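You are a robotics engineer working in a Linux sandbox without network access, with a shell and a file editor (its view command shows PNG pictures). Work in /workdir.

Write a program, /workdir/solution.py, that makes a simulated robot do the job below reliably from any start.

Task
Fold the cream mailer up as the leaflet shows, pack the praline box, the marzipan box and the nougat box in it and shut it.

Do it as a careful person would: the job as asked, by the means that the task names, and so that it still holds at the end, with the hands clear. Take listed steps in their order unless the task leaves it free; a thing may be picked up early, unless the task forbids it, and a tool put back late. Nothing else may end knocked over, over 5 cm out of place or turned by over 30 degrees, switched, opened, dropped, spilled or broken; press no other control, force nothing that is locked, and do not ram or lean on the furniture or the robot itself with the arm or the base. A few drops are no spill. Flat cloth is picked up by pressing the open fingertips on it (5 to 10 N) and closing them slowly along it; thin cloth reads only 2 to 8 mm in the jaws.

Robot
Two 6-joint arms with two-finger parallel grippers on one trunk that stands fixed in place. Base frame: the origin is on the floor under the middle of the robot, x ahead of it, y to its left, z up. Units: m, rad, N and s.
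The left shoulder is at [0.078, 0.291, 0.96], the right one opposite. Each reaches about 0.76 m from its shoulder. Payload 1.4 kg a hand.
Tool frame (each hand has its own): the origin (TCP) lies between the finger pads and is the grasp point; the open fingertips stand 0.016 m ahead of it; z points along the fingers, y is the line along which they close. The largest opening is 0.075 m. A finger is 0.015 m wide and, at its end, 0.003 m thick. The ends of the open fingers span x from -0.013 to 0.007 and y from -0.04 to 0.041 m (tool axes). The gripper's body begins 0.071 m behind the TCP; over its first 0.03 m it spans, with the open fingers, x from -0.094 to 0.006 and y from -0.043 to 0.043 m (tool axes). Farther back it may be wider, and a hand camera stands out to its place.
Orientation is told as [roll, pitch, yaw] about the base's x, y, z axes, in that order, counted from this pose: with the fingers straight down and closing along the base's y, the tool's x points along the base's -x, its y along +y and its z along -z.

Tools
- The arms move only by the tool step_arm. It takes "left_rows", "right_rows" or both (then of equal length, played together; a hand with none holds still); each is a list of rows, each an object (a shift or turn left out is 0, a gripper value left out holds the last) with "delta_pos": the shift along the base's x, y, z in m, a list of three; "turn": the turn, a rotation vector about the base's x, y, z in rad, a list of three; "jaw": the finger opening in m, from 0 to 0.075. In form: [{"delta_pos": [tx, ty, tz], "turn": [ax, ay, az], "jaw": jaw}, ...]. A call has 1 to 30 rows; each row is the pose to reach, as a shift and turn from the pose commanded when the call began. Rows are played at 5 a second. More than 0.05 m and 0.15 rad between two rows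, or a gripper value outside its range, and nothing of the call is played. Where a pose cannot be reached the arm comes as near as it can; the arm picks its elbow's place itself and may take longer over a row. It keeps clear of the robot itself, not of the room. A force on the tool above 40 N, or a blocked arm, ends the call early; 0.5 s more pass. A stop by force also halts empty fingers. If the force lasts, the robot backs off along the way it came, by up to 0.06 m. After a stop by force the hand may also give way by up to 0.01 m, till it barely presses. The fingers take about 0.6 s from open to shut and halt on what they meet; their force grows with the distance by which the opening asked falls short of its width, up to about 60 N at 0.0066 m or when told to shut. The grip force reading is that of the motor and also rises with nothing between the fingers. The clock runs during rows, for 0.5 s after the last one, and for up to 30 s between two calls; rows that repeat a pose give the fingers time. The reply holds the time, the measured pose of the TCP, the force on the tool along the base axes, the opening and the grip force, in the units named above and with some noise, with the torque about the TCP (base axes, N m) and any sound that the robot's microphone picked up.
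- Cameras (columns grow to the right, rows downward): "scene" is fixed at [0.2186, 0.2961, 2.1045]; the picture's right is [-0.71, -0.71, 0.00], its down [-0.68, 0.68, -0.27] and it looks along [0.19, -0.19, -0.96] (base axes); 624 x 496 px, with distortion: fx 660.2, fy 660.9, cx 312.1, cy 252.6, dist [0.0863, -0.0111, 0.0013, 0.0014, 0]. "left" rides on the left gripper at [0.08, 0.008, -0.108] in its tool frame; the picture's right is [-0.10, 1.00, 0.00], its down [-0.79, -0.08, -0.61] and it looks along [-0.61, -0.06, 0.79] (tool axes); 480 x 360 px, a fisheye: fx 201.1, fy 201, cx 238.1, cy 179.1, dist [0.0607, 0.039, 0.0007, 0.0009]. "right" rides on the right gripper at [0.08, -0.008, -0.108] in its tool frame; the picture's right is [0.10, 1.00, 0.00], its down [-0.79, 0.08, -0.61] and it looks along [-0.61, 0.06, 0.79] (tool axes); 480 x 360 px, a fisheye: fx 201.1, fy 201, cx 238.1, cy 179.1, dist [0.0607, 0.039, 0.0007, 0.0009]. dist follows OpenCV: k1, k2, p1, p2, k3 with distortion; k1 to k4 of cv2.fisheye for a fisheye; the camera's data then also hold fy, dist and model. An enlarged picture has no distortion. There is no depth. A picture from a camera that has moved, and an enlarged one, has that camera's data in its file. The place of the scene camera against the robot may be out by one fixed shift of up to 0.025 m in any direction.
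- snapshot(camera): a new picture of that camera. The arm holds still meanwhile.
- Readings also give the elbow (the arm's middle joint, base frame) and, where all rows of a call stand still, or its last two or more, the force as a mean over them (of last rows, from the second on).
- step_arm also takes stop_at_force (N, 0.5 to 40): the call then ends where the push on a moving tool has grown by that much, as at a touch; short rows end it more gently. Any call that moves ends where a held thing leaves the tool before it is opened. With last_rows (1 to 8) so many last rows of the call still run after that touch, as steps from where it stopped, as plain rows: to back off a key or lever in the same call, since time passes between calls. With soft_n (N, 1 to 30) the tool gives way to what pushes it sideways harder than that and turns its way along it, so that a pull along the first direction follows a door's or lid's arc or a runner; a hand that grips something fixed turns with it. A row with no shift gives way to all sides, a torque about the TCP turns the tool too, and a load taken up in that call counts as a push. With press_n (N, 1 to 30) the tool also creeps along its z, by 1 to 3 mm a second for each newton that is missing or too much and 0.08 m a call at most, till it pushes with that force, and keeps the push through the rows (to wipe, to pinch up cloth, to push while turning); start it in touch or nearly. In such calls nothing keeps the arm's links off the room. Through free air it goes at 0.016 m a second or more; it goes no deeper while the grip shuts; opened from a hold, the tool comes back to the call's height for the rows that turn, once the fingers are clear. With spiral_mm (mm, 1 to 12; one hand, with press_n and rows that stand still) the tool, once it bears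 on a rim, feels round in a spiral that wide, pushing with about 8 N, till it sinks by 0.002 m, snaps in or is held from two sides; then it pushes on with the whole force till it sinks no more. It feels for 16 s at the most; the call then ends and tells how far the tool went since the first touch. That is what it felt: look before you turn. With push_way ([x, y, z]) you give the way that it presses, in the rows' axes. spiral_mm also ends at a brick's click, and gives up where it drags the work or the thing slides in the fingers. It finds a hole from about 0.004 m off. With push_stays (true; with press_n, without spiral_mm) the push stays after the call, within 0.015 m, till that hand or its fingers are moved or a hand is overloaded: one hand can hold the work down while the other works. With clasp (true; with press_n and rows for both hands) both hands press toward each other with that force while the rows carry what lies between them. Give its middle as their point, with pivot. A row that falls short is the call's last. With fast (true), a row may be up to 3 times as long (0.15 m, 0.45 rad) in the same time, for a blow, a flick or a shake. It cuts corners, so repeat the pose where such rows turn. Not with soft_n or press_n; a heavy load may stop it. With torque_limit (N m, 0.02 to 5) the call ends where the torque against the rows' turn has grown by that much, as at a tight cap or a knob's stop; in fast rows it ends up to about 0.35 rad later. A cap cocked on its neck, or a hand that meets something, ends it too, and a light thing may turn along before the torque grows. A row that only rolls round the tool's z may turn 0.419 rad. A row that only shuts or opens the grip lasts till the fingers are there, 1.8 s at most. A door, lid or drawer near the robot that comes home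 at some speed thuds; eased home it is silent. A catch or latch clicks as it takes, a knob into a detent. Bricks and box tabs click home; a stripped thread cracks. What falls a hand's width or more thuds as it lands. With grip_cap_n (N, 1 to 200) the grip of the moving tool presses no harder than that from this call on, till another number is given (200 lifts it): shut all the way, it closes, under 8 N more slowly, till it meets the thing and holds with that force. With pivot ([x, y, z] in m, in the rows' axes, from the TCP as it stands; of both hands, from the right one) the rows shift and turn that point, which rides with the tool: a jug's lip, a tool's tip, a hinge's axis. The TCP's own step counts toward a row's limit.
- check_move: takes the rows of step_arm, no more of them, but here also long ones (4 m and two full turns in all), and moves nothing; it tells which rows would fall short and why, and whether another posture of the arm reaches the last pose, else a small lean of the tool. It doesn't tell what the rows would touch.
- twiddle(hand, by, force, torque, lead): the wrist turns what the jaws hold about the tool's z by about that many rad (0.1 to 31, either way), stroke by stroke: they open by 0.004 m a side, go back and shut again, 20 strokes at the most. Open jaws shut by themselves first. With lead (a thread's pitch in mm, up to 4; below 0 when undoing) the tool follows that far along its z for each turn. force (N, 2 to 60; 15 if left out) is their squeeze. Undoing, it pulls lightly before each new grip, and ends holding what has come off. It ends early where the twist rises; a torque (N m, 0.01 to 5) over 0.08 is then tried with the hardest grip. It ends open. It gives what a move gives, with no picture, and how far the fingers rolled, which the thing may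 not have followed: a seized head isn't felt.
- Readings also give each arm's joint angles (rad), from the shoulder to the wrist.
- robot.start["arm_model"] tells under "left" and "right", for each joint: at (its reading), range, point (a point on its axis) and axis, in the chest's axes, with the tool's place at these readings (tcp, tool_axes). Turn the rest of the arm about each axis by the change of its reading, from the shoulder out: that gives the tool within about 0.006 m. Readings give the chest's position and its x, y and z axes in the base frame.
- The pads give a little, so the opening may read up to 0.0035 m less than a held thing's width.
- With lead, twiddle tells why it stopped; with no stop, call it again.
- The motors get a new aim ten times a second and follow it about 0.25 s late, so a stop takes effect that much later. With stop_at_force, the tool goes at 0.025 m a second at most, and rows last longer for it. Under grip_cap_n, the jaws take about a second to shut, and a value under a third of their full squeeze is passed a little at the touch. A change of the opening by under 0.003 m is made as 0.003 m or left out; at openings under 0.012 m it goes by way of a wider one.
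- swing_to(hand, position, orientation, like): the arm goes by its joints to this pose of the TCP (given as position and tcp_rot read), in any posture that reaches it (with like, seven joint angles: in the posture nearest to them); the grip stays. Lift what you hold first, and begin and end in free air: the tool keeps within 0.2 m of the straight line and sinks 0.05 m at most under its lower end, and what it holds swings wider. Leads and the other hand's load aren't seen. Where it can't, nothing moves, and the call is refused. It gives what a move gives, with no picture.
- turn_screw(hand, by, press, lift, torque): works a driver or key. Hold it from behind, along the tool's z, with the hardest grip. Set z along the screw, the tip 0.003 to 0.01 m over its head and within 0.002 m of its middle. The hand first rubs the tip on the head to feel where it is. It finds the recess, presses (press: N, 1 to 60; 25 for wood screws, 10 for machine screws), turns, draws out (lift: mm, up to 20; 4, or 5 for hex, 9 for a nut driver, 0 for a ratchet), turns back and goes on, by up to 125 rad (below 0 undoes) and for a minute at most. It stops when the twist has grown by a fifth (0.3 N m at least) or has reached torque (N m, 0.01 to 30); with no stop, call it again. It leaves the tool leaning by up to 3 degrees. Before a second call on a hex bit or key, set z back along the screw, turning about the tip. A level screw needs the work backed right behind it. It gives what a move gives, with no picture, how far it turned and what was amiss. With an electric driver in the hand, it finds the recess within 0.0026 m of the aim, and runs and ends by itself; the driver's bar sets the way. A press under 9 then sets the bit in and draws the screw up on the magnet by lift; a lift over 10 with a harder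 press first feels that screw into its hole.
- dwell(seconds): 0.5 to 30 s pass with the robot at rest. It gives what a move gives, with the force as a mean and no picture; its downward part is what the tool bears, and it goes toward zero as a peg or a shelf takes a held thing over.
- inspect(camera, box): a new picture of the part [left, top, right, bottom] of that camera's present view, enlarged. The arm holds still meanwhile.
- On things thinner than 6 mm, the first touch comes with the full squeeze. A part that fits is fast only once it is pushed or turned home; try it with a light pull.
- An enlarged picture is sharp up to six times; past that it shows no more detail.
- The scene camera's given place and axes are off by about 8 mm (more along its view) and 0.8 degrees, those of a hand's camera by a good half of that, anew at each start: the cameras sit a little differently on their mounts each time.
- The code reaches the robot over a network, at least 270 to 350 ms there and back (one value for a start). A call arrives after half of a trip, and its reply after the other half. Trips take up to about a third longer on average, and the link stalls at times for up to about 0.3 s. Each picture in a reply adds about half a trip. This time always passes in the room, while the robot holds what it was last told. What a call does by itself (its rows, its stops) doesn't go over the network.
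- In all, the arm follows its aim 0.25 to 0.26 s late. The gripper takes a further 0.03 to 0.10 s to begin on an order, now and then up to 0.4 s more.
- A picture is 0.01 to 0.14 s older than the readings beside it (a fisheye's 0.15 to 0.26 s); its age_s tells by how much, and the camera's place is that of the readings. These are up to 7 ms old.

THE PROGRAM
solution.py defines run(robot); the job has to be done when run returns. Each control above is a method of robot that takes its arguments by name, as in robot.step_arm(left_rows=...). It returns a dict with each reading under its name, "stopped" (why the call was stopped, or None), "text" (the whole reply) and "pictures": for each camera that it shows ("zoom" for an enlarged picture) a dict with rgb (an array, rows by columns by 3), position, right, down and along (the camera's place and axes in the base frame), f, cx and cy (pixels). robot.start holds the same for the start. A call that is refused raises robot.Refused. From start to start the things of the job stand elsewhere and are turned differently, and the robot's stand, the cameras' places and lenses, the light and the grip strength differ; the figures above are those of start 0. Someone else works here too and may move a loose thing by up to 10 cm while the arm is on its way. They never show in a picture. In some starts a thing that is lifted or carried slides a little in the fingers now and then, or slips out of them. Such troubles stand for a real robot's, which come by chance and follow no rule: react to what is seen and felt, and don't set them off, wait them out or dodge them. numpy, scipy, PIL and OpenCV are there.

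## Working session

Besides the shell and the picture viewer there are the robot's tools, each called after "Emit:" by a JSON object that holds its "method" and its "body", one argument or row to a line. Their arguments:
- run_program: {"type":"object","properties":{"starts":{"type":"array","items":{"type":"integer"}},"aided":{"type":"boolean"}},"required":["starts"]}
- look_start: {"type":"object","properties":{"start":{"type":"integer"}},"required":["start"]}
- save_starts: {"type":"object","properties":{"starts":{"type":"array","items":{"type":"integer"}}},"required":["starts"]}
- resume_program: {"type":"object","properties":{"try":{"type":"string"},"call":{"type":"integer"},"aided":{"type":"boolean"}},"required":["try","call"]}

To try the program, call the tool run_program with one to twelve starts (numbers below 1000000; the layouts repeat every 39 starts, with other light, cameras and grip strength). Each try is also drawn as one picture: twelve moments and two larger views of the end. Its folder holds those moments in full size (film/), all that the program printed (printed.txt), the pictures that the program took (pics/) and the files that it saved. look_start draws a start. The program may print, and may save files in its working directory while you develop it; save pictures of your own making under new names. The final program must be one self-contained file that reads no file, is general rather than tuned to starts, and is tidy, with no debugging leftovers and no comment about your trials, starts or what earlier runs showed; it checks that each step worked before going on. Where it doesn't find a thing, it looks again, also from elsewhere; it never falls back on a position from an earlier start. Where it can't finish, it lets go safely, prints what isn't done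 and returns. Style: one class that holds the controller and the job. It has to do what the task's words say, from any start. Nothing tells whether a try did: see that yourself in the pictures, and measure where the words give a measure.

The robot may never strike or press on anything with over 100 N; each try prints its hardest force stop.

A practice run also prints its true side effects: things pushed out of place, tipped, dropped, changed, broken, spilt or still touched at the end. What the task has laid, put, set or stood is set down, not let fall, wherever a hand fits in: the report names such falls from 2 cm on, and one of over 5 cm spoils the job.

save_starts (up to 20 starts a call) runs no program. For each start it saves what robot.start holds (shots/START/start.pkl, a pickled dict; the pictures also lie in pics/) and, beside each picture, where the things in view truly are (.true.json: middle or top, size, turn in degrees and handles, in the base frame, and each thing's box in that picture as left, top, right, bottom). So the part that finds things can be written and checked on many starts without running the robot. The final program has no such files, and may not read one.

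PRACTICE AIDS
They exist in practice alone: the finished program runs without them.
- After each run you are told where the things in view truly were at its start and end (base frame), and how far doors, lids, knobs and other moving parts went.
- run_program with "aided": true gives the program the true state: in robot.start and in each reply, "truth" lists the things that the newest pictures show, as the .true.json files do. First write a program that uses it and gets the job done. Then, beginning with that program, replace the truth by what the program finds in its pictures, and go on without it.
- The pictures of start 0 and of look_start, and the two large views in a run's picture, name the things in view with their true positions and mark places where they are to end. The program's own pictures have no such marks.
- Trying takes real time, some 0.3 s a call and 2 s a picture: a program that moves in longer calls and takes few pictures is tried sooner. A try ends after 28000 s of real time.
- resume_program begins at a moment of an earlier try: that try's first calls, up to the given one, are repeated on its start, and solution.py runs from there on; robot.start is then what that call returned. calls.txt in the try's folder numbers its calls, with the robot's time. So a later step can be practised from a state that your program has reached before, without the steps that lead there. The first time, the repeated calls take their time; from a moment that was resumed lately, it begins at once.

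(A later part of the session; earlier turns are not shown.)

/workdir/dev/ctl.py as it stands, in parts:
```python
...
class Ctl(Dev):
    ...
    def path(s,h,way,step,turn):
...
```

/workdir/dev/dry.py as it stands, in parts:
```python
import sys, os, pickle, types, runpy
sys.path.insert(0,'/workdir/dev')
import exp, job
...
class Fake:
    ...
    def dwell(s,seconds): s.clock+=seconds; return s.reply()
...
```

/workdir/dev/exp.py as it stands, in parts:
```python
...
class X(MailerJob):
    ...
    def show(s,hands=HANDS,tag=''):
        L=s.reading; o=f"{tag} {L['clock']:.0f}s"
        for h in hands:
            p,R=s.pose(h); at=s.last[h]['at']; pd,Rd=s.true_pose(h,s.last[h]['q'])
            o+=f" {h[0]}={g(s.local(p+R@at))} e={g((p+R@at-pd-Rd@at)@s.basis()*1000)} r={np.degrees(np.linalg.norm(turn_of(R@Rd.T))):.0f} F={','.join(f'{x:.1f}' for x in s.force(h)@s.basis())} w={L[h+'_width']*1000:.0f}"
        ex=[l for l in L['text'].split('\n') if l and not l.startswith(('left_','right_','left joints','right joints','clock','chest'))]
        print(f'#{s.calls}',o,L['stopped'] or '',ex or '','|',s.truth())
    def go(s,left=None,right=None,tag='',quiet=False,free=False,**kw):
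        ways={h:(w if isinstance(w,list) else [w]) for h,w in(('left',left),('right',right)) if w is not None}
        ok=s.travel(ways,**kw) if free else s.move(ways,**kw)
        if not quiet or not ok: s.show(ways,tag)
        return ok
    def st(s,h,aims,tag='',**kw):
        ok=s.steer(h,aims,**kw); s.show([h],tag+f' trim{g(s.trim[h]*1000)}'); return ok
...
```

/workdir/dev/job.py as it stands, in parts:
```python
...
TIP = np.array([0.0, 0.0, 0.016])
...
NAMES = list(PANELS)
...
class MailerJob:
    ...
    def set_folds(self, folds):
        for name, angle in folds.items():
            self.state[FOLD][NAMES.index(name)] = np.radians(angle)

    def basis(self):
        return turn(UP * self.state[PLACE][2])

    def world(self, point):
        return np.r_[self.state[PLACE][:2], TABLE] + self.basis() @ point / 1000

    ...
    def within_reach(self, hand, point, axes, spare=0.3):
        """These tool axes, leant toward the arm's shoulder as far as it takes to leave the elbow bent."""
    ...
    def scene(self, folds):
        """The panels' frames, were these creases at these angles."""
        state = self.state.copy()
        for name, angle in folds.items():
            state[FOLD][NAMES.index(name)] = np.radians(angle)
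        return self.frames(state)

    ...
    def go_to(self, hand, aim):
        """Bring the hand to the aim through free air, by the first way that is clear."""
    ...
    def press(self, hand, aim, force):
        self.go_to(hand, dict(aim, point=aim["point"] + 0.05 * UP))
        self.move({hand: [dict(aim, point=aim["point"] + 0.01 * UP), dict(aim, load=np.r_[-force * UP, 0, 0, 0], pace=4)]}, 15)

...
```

Emit:
{"method": "resume_program", "body": {
  "try": "032_start12",
  "call": 68,
  "aided": true
}}

```text
start 12: the program ran to its end; ended at 257 s after 21 calls; force stops 0; side effects: parcel is still touched; parcel left back ear is still touched; picture: runs/033_start12/film.png
truly, at the start (base frame, m): cream mailer middle [0.421, 0.167, 0.721], turned -84.0 degrees; praline box middle [0.623, -0.085, 0.739], turned -102.0 degrees; cream mailer inside top [0.425, 0.168, 0.723], turned -84.0 degrees; marzipan box middle [0.607, -0.161, 0.738], turned -102.0 degrees; nougat box middle [0.59, -0.237, 0.738], turned -102.0 degrees; cream mailer front wall middle [0.336, 0.158, 0.721], turned to 0.0 degrees (shut 90.0, open 0.0); cream mailer right front ear middle [0.348, 0.05, 0.721], turned to -0.0 degrees (shut 90.0, open 0.0); cream mailer right outer wall middle [0.433, 0.048, 0.721], turned to -0.0 degrees (shut 90.0, open 0.0); cream mailer left front ear middle [0.326, 0.267, 0.721], turned to -0.0 degrees (shut 90.0, open 0.0); cream mailer right wall top middle [0.437, 0.013, 0.721], turned to 0.0 degrees (shut 90.0, open 0.0); cream mailer right inner wall middle [0.441, -0.021, 0.721], turned to 0.0 degrees (shut 90.0, open 0.0); cream mailer left outer wall middle [0.408, 0.287, 0.721], turned to -0.0 degrees (shut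 90.0, open 0.0); cream mailer back wall middle [0.506, 0.176, 0.721], turned to -0.0 degrees (shut 90.0, open 0.0); cream mailer right back ear middle [0.516, 0.068, 0.721], turned to 0.0 degrees (shut 90.0, open 0.0); cream mailer left wall top middle [0.405, 0.321, 0.721], turned to 0.0 degrees (shut 90.0, open 0.0); cream mailer left back ear middle [0.493, 0.284, 0.721], turned to 0.0 degrees (shut 90.0, open 0.0)
truly, at the end (base frame, m): cream mailer middle [0.423, 0.165, 0.721], turned -85.0 degrees; praline box middle [0.623, -0.085, 0.739], turned -102.0 degrees; cream mailer inside top [0.427, 0.165, 0.723], turned -85.0 degrees; marzipan box middle [0.607, -0.161, 0.738], turned -102.0 degrees; nougat box middle [0.59, -0.237, 0.738], turned -102.0 degrees; cream mailer left back ear middle [0.479, 0.268, 0.756], turned to 55.6 degrees (shut 90.0, open 0.0); cream mailer left lid wing middle [0.558, 0.276, 0.794], turned to 0.0 degrees (shut 90.0, open 0.0); cream mailer front wall middle [0.338, 0.158, 0.722], turned to 0.0 degrees (shut 90.0, open 0.0); cream mailer right outer wall middle [0.432, 0.045, 0.722], turned to 0.0 degrees (shut 90.0, open 0.0); cream mailer left outer wall middle [0.413, 0.285, 0.722], turned to 0.0 degrees (shut 90.0, open 0.0); cream mailer back wall middle [0.501, 0.171, 0.741], turned to 39.1 degrees (shut 90.0, open 0.0); cream mailer left wall top middle [0.41, 0.319, 0.722], turned to -0.0 degrees (shut 90.0, open 0.0); cream mailer right front ear middle [0.347, 0.05, 0.722], turned to 0.1 degrees (shut 90.0, open 0.0); cream mailer right back ear middle [0.508, 0.063, 0.741], turned to 0.0 degrees (shut 90.0, open 0.0); cream mailer right wall top middle [0.435, 0.011, 0.722], turned to -0.0 degrees (shut 90.0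, open 0.0); cream mailer left inner wall middle [0.407, 0.354, 0.722], turned to -0.0 degrees (shut 90.0, open 0.0)
truly, parts that move: cream mailer front wall turns from 90 (shut) to 0 (open) degrees: 0 at the start, 0 to 0 on the way, 0 at the end; cream mailer right front ear turns from 90 (shut) to 0 (open) degrees: -0 at the start, -0 to 0.1 on the way, 0.1 at the end; cream mailer right outer wall turns from 90 (shut) to 0 (open) degrees: -0 at the start, -0 to 0.1 on the way, 0 at the end; cream mailer left front ear turns from 90 (shut) to 0 (open) degrees: -0 at the start, -0 to -0 on the way, -0 at the end; cream mailer right wall top turns from 90 (shut) to 0 (open) degrees: 0 at the start, 0 to 0 on the way, -0 at the end; cream mailer right inner wall turns from 90 (shut) to 0 (open) degrees: 0 at the start, 0 to 0 on the way, -0 at the end; cream mailer left outer wall turns from 90 (shut) to 0 (open) degrees: -0 at the start, -0 to -0 on the way, 0 at the end; cream mailer back wall turns from 90 (shut) to 0 (open) degrees: -0 at the start, -0 to 72.3 on the way, 39.1 at the end
#70 ease 197s l=-99,80,39 e=0,-1,-4 r=0 F=-0.3,-0.2,0.6 w=2   | 420,167,-84 BW=35 LBE=50
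#71 REST 199s l=-99,80,40 e=0,-1,-3 r=1 F=0.0,0.3,0.1 w=50   | 420,167,-84 BW=35 LBE=50
#73 100 206s l=-86,79,44 e=-0,-0,-0 r=0 F=0.0,0.0,0.0 w=2  ['left hand out of reach, approached as far as the arm can: row 14 (row 14: the arm would meet the other arm; short by 0.003 m and 0.07 rad)'] | 420,167,-84 BW=36 LBE=97
#74 ease 210s l=-96,80,42 e=-1,0,-3 r=1 F=-0.2,0.0,2.1 w=2   | 420,167,-84 BW=35 LBE=66
#75 REST 212s l=-93,79,41 e=1,-0,-4 r=1 F=-0.4,0.2,1.3 w=50   | 420,167,-84 BW=35 LBE=52
#78 100 wait 228s l=-86,80,40 e=0,0,0 r=0 F=-0.0,0.1,-0.2 w=2   | 421,167,-84 BW=37 LBE=96
#79 ease 231s l=-92,81,40 e=0,1,-5 r=1 F=-0.7,-0.9,3.6 w=2   | 421,167,-84 BW=37 LBE=71
#80 REST 233s l=-88,80,42 e=5,0,-3 r=1 F=-0.9,0.1,1.1 w=50   | 421,167,-84 BW=37 LBE=55
#82 125 239s l=-85,78,42 e=-0,-0,0 r=0 F=0.0,0.0,0.0 w=2  ['left hand out of reach, approached as far as the arm can: row 11 (row 11: the arm would meet the other arm; short by 0.003 m and 0.07 rad)'] | 421,167,-84 BW=40 LBE=96
#83 ease 240s l=-85,78,41 e=-0,-0,0 r=0 F=0.0,0.0,0.0 w=2  ['left hand out of reach, approached as far as the arm can: row 1 (row 1: the arm would meet the other arm; short by 0.006 m and 0.087 rad)'] | 421,167,-84 BW=40 LBE=96
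#84 REST 242s l=-75,75,46 e=10,-2,-1 r=2 F=-1.2,1.1,-1.5 w=50   | 421,167,-84 BW=38 LBE=77
#86 30 249s l=-103,81,38 e=1,-2,-0 r=2 F=-1.2,1.3,2.5 w=2   | 422,166,-85 BW=39 LBE=31
#87 ease 252s l=-94,77,45 e=2,-1,-0 r=1 F=-1.4,-0.7,3.7 w=2   | 422,166,-85 BW=39 LBE=61
#88 REST 254s l=-89,76,45 e=7,-2,0 r=1 F=-2.7,-0.9,4.8 w=50   | 422,166,-85 BW=36 LBE=55
```

```bash
cd /workdir; cat > solution.py <<'E'
import sys, re; sys.path.insert(0,'/workdir/dev')
from exp import *
def run(robot):
    J=X(robot,('032',74)); E='left back ear'; h='left'; J.set_folds({'back':31.4}); A=J.attitude
    H=dict(point=J.world(np.array([45,-15,4.])),axes=J.basis()@J.within_reach('right',(45,-15,4),A(50,20,-10)),at=TIP,jaw=0.); J.press('right',H,12)
    def at(e,off=4.,r=36):
        rots,shifts=J.scene({E:e}); k=NAMES.index(E)
        return dict(point=rots[k]@np.array([-85-r,84,-off])/1000+shifts[k],axes=J.basis()@A(0,-42,-15),at=TIP,jaw=0.,folds={})
    rest=50
    J.go_to(h,at(rest-35,r=60)); J.go(at(rest-25),quiet=True)
    for peak,wait in((115,0),(135,0),(155,0),(172,0),(172,20)):
        J.st(h,[at(e) for e in np.arange(rest-20,peak+1,5)]+[at(peak)],f'peak {peak}',chunk=30,tries=1)
        if wait: J.robot.dwell(seconds=wait)
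        J.go([at(e) for e in np.arange(peak,39,-10)],tag='REST',pace=12); rest=60
    J.robot.dwell(seconds=25); J.show([h],'later')
E
python3 dev/dry.py 12
```

```text
   run:12 (19 rows) left~left back ear -1@10
   run:14 (8 rows) left~left back ear -1@5
   run:12 (21 rows) left~left back ear -1@8
   run:14 (10 rows) left~left back ear -1@7
   run:12 (25 rows) left~left back ear -1@8
   run:14 (12 rows) left~left back ear -1@9
   run:12 (28 rows) left~left back ear -1@28
   run:14 (14 rows) left~left back ear -1@1
   run:12 (28 rows) left~left back ear -1@28
   run:14 (14 rows) left~left back ear -1@1
dry time 104
```

Emit:
{"method": "resume_program", "body": {
  "try": "032_start12",
  "call": 74,
  "aided": true
}}

```text
start 12: the program ran to its end; ended at 312 s after 19 calls; force stops 0; side effects: parcel is still touched; picture: runs/034_start12/film.png
truly, at the start (base frame, m): cream mailer middle [0.421, 0.167, 0.721], turned -84.0 degrees; praline box middle [0.623, -0.085, 0.739], turned -102.0 degrees; cream mailer inside top [0.425, 0.168, 0.723], turned -84.0 degrees; marzipan box middle [0.607, -0.161, 0.738], turned -102.0 degrees; nougat box middle [0.59, -0.237, 0.738], turned -102.0 degrees; cream mailer front wall middle [0.336, 0.158, 0.721], turned to 0.0 degrees (shut 90.0, open 0.0); cream mailer right front ear middle [0.348, 0.05, 0.721], turned to -0.0 degrees (shut 90.0, open 0.0); cream mailer right outer wall middle [0.433, 0.048, 0.721], turned to -0.0 degrees (shut 90.0, open 0.0); cream mailer left front ear middle [0.326, 0.267, 0.721], turned to -0.0 degrees (shut 90.0, open 0.0); cream mailer right wall top middle [0.437, 0.013, 0.721], turned to 0.0 degrees (shut 90.0, open 0.0); cream mailer right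 inner wall middle [0.441, -0.021, 0.721], turned to 0.0 degrees (shut 90.0, open 0.0); cream mailer left outer wall middle [0.408, 0.287, 0.721], turned to -0.0 degrees (shut 90.0, open 0.0); cream mailer back wall middle [0.506, 0.176, 0.721], turned to -0.0 degrees (shut 90.0, open 0.0); cream mailer right back ear middle [0.516, 0.068, 0.721], turned to 0.0 degrees (shut 90.0, open 0.0); cream mailer left wall top middle [0.405, 0.321, 0.721], turned to 0.0 degrees (shut 90.0, open 0.0); cream mailer left back ear middle [0.493, 0.284, 0.721], turned to 0.0 degrees (shut 90.0, open 0.0)
truly, at the end (base frame, m): cream mailer middle [0.42, 0.168, 0.721], turned -83.0 degrees; praline box middle [0.623, -0.085, 0.739], turned -102.0 degrees; cream mailer inside top [0.424, 0.168, 0.723], turned -83.0 degrees; marzipan box middle [0.607, -0.161, 0.738], turned -102.0 degrees; nougat box middle [0.59, -0.237, 0.738], turned -102.0 degrees; cream mailer left back ear middle [0.483, 0.256, 0.755], turned to 101.0 degrees (shut 90.0, open 0.0); cream mailer right outer wall middle [0.434, 0.048, 0.721], turned to 0.0 degrees (shut 90.0, open 0.0); cream mailer left outer wall middle [0.406, 0.287, 0.721], turned to -0.0 degrees (shut 90.0, open 0.0); cream mailer front wall middle [0.336, 0.158, 0.722], turned to 0.0 degrees (shut 90.0, open 0.0); cream mailer left wall top middle [0.402, 0.322, 0.721], turned to -0.0 degrees (shut 90.0, open 0.0); cream mailer right front ear middle [0.349, 0.05, 0.722], turned to -0.0 degrees (shut 90.0, open 0.0); cream mailer left lid wing middle [0.568, 0.286, 0.767], turned to 0.0 degrees (shut 90.0, open 0.0); cream mailer left inner wall middle [0.399, 0.356, 0.721], turned to 0.0 degrees (shut 90.0, open 0.0); cream mailer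 right wall top middle [0.438, 0.014, 0.722], turned to -0.0 degrees (shut 90.0, open 0.0); cream mailer back wall middle [0.503, 0.177, 0.734], turned to 23.0 degrees (shut 90.0, open 0.0); cream mailer right back ear middle [0.514, 0.069, 0.733], turned to 0.0 degrees (shut 90.0, open 0.0)
truly, parts that move: cream mailer front wall turns from 90 (shut) to 0 (open) degrees: 0 at the start, 0 to 0 on the way, 0 at the end; cream mailer right front ear turns from 90 (shut) to 0 (open) degrees: -0 at the start, -0 to -0 on the way, -0 at the end; cream mailer right outer wall turns from 90 (shut) to 0 (open) degrees: -0 at the start, -0 to -0 on the way, 0 at the end; cream mailer left front ear turns from 90 (shut) to 0 (open) degrees: -0 at the start, -0 to -0 on the way, -0 at the end; cream mailer right wall top turns from 90 (shut) to 0 (open) degrees: 0 at the start, 0 to 0 on the way, -0 at the end; cream mailer right inner wall turns from 90 (shut) to 0 (open) degrees: 0 at the start, 0 to 0 on the way, -0 at the end; cream mailer left outer wall turns from 90 (shut) to 0 (open) degrees: -0 at the start, -0 to -0 on the way, -0 at the end; cream mailer back wall turns from 90 (shut) to 0 (open) degrees: -0 at the start, -0 to 72.3 on the way, 23 at the end
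#80 peak 115 trim4,2,-13,2,-25,6 220s l=-75,60,44 e=-2,-2,-2 r=1 F=0.8,0.1,1.3 w=0   | 420,168,-83 BW=28 LBE=112
#81 REST 223s l=-114,68,36 e=-1,-0,-0 r=0 F=0.4,0.3,-0.3 w=0   | 420,168,-83 BW=28 LBE=61
#83 peak 135 trim5,-5,10,-4,-18,1 229s l=-63,67,40 e=-1,2,-1 r=1 F=1.1,0.0,0.1 w=0   | 420,168,-83 BW=24 LBE=132
#84 REST 233s l=-113,67,36 e=0,-1,-1 r=0 F=0.1,0.2,-0.0 w=0   | 420,168,-83 BW=24 LBE=73
#85 peak 155 trim2,-2,2,-8,-2,-1 239s l=-55,69,32 e=-1,-1,-1 r=0 F=0.6,0.4,-0.4 w=0   | 420,168,-83 BW=23 LBE=149
#86 REST 242s l=-113,69,36 e=-0,2,-0 r=0 F=-0.1,0.1,0.1 w=0   | 420,168,-83 BW=23 LBE=82
#88 peak 172 trim-1,-5,4,-15,-5,2 250s l=-50,75,24 e=0,0,-1 r=0 F=0.2,0.7,0.3 w=0   | 420,168,-83 BW=22 LBE=169
#89 REST 254s l=-115,69,34 e=-0,0,-1 r=0 F=0.1,0.0,-0.1 w=0   | 420,168,-83 BW=23 LBE=95
#90 peak 172 trim-0,-2,5,-14,-4,-1 261s l=-50,73,24 e=-0,-1,-1 r=1 F=0.2,0.6,0.1 w=0   | 420,168,-83 BW=23 LBE=167
#92 REST 286s l=-115,69,34 e=-1,1,-1 r=0 F=0.3,0.2,-0.3 w=0   | 420,168,-83 BW=23 LBE=101
#93 later 286s l=-115,69,34 e=-1,1,-1 r=0 F=0.3,0.2,-0.3 w=0   | 420,168,-83 BW=23 LBE=101
```

```bash
cd /workdir
cat > solution.py <<'E'
import sys, re, time; sys.path.insert(0,'/workdir/dev')
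from exp import *
def run(robot):
    J=X(robot,('034',80)); E='left back ear'; h='left'; A=J.attitude
    def at(e,off=4.,r=36):
        rots,shifts=J.scene({E:e}); k=NAMES.index(E)
        return dict(point=rots[k]@np.array([-85-r,84,-off])/1000+shifts[k],axes=J.basis()@A(0,-42,-15),at=TIP,jaw=0.,folds={})
    J.go([at(e) for e in (120,127,132)],tag='peak',trimmed=True)
    for wait in(1,2,3):
        t=time.time()
        for i in range(wait): J.robot.dwell(seconds=30)
        print('wall time',round(time.time()-t))
        J.go([at(e) for e in np.arange(132,49,-10)],tag='REST',pace=12)
        J.go([at(e) for e in np.arange(62,136,8)],tag='peak',pace=12)
E
```

```text
(no output)
```

Emit:
{"method": "resume_program", "body": {
  "try": "034_start12",
  "call": 80,
  "aided": true
}}

```text
start 12: the program ran to its end; ended at 425 s after 13 calls; force stops 0; side effects: parcel is still touched; parcel left back ear is still touched; picture: runs/035_start12/film.png
truly, at the start (base frame, m): cream mailer middle [0.421, 0.167, 0.721], turned -84.0 degrees; praline box middle [0.623, -0.085, 0.739], turned -102.0 degrees; cream mailer inside top [0.425, 0.168, 0.723], turned -84.0 degrees; marzipan box middle [0.607, -0.161, 0.738], turned -102.0 degrees; nougat box middle [0.59, -0.237, 0.738], turned -102.0 degrees; cream mailer front wall middle [0.336, 0.158, 0.721], turned to 0.0 degrees (shut 90.0, open 0.0); cream mailer right front ear middle [0.348, 0.05, 0.721], turned to -0.0 degrees (shut 90.0, open 0.0); cream mailer right outer wall middle [0.433, 0.048, 0.721], turned to -0.0 degrees (shut 90.0, open 0.0); cream mailer left front ear middle [0.326, 0.267, 0.721], turned to -0.0 degrees (shut 90.0, open 0.0); cream mailer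 right wall top middle [0.437, 0.013, 0.721], turned to 0.0 degrees (shut 90.0, open 0.0); cream mailer right inner wall middle [0.441, -0.021, 0.721], turned to 0.0 degrees (shut 90.0, open 0.0); cream mailer left outer wall middle [0.408, 0.287, 0.721], turned to -0.0 degrees (shut 90.0, open 0.0); cream mailer back wall middle [0.506, 0.176, 0.721], turned to -0.0 degrees (shut 90.0, open 0.0); cream mailer right back ear middle [0.516, 0.068, 0.721], turned to 0.0 degrees (shut 90.0, open 0.0); cream mailer left wall top middle [0.405, 0.321, 0.721], turned to 0.0 degrees (shut 90.0, open 0.0); cream mailer left back ear middle [0.493, 0.284, 0.721], turned to 0.0 degrees (shut 90.0, open 0.0)
truly, at the end (base frame, m): cream mailer middle [0.421, 0.168, 0.721], turned -84.0 degrees; praline box middle [0.623, -0.085, 0.739], turned -102.0 degrees; cream mailer inside top [0.425, 0.168, 0.723], turned -84.0 degrees; marzipan box middle [0.607, -0.161, 0.738], turned -102.0 degrees; nougat box middle [0.59, -0.237, 0.738], turned -102.0 degrees; cream mailer left back ear middle [0.486, 0.245, 0.75], turned to 131.5 degrees (shut 90.0, open 0.0); cream mailer right outer wall middle [0.434, 0.048, 0.721], turned to 0.0 degrees (shut 90.0, open 0.0); cream mailer back wall middle [0.503, 0.177, 0.735], turned to 25.0 degrees (shut 90.0, open 0.0); cream mailer front wall middle [0.336, 0.158, 0.722], turned to 0.0 degrees (shut 90.0, open 0.0); cream mailer right front ear middle [0.349, 0.05, 0.722], turned to -0.0 degrees (shut 90.0, open 0.0); cream mailer left outer wall middle [0.407, 0.287, 0.721], turned to -0.0 degrees (shut 90.0, open 0.0); cream mailer left lid wing middle [0.567, 0.285, 0.77], turned to 0.0 degrees (shut 90.0, open 0.0); cream mailer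 right wall top middle [0.438, 0.014, 0.721], turned to -0.0 degrees (shut 90.0, open 0.0); cream mailer left wall top middle [0.403, 0.322, 0.721], turned to -0.0 degrees (shut 90.0, open 0.0); cream mailer right back ear middle [0.514, 0.069, 0.734], turned to 0.0 degrees (shut 90.0, open 0.0); cream mailer lid middle [0.578, 0.185, 0.77], turned to -0.1 degrees (shut 90.0, open 0.0)
truly, parts that move: cream mailer front wall turns from 90 (shut) to 0 (open) degrees: 0 at the start, 0 to 0 on the way, 0 at the end; cream mailer right front ear turns from 90 (shut) to 0 (open) degrees: -0 at the start, -0 to -0 on the way, -0 at the end; cream mailer right outer wall turns from 90 (shut) to 0 (open) degrees: -0 at the start, -0 to -0 on the way, 0 at the end; cream mailer left front ear turns from 90 (shut) to 0 (open) degrees: -0 at the start, -0 to -0 on the way, -0 at the end; cream mailer right wall top turns from 90 (shut) to 0 (open) degrees: 0 at the start, 0 to 0 on the way, -0 at the end; cream mailer right inner wall turns from 90 (shut) to 0 (open) degrees: 0 at the start, 0 to 0 on the way, -0 at the end; cream mailer left outer wall turns from 90 (shut) to 0 (open) degrees: -0 at the start, -0 to -0 on the way, -0 at the end; cream mailer back wall turns from 90 (shut) to 0 (open) degrees: -0 at the start, -0 to 31.4 on the way, 25 at the end
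#81 peak 222s l=-65,63,40 e=-1,-1,-2 r=1 F=1.0,0.6,0.6 w=0   | 420,168,-83 BW=26 LBE=130
wall time 36
#83 REST 256s l=-110,66,38 e=0,-0,-1 r=0 F=-0.5,-0.4,0.7 w=0   | 420,168,-83 BW=26 LBE=78
#84 peak 259s l=-65,63,40 e=-2,-2,-2 r=1 F=0.5,0.5,0.2 w=0   | 420,168,-83 BW=26 LBE=130
wall time 76
#87 REST 323s l=-110,66,39 e=0,-1,-0 r=0 F=-0.1,0.2,0.2 w=0   | 420,168,-83 BW=25 LBE=79
#88 peak 326s l=-65,65,40 e=-2,0,-1 r=1 F=0.4,0.1,0.2 w=0   | 420,168,-83 BW=25 LBE=130
wall time 116
#92 REST 422s l=-110,67,38 e=0,1,-1 r=0 F=-0.1,0.1,0.1 w=0   | 421,168,-84 BW=25 LBE=80
#93 peak 425s l=-64,66,40 e=-1,1,-1 r=0 F=0.2,0.0,0.0 w=0   | 421,168,-84 BW=25 LBE=132
```

```bash
cd /workdir; wc -l dev/*.py
```

```text
     7 dev/ang.py
    58 dev/ctl.py
    90 dev/dry.py
    90 dev/exp.py
    21 dev/feas.py
   864 dev/job.py
   685 dev/job_ctx4.py
    26 dev/layouts.py
   130 dev/lib.py
    18 dev/log.py
     9 dev/mont.py
    18 dev/plot.py
    35 dev/replay.py
   115 dev/vis.py
  2166 total
```

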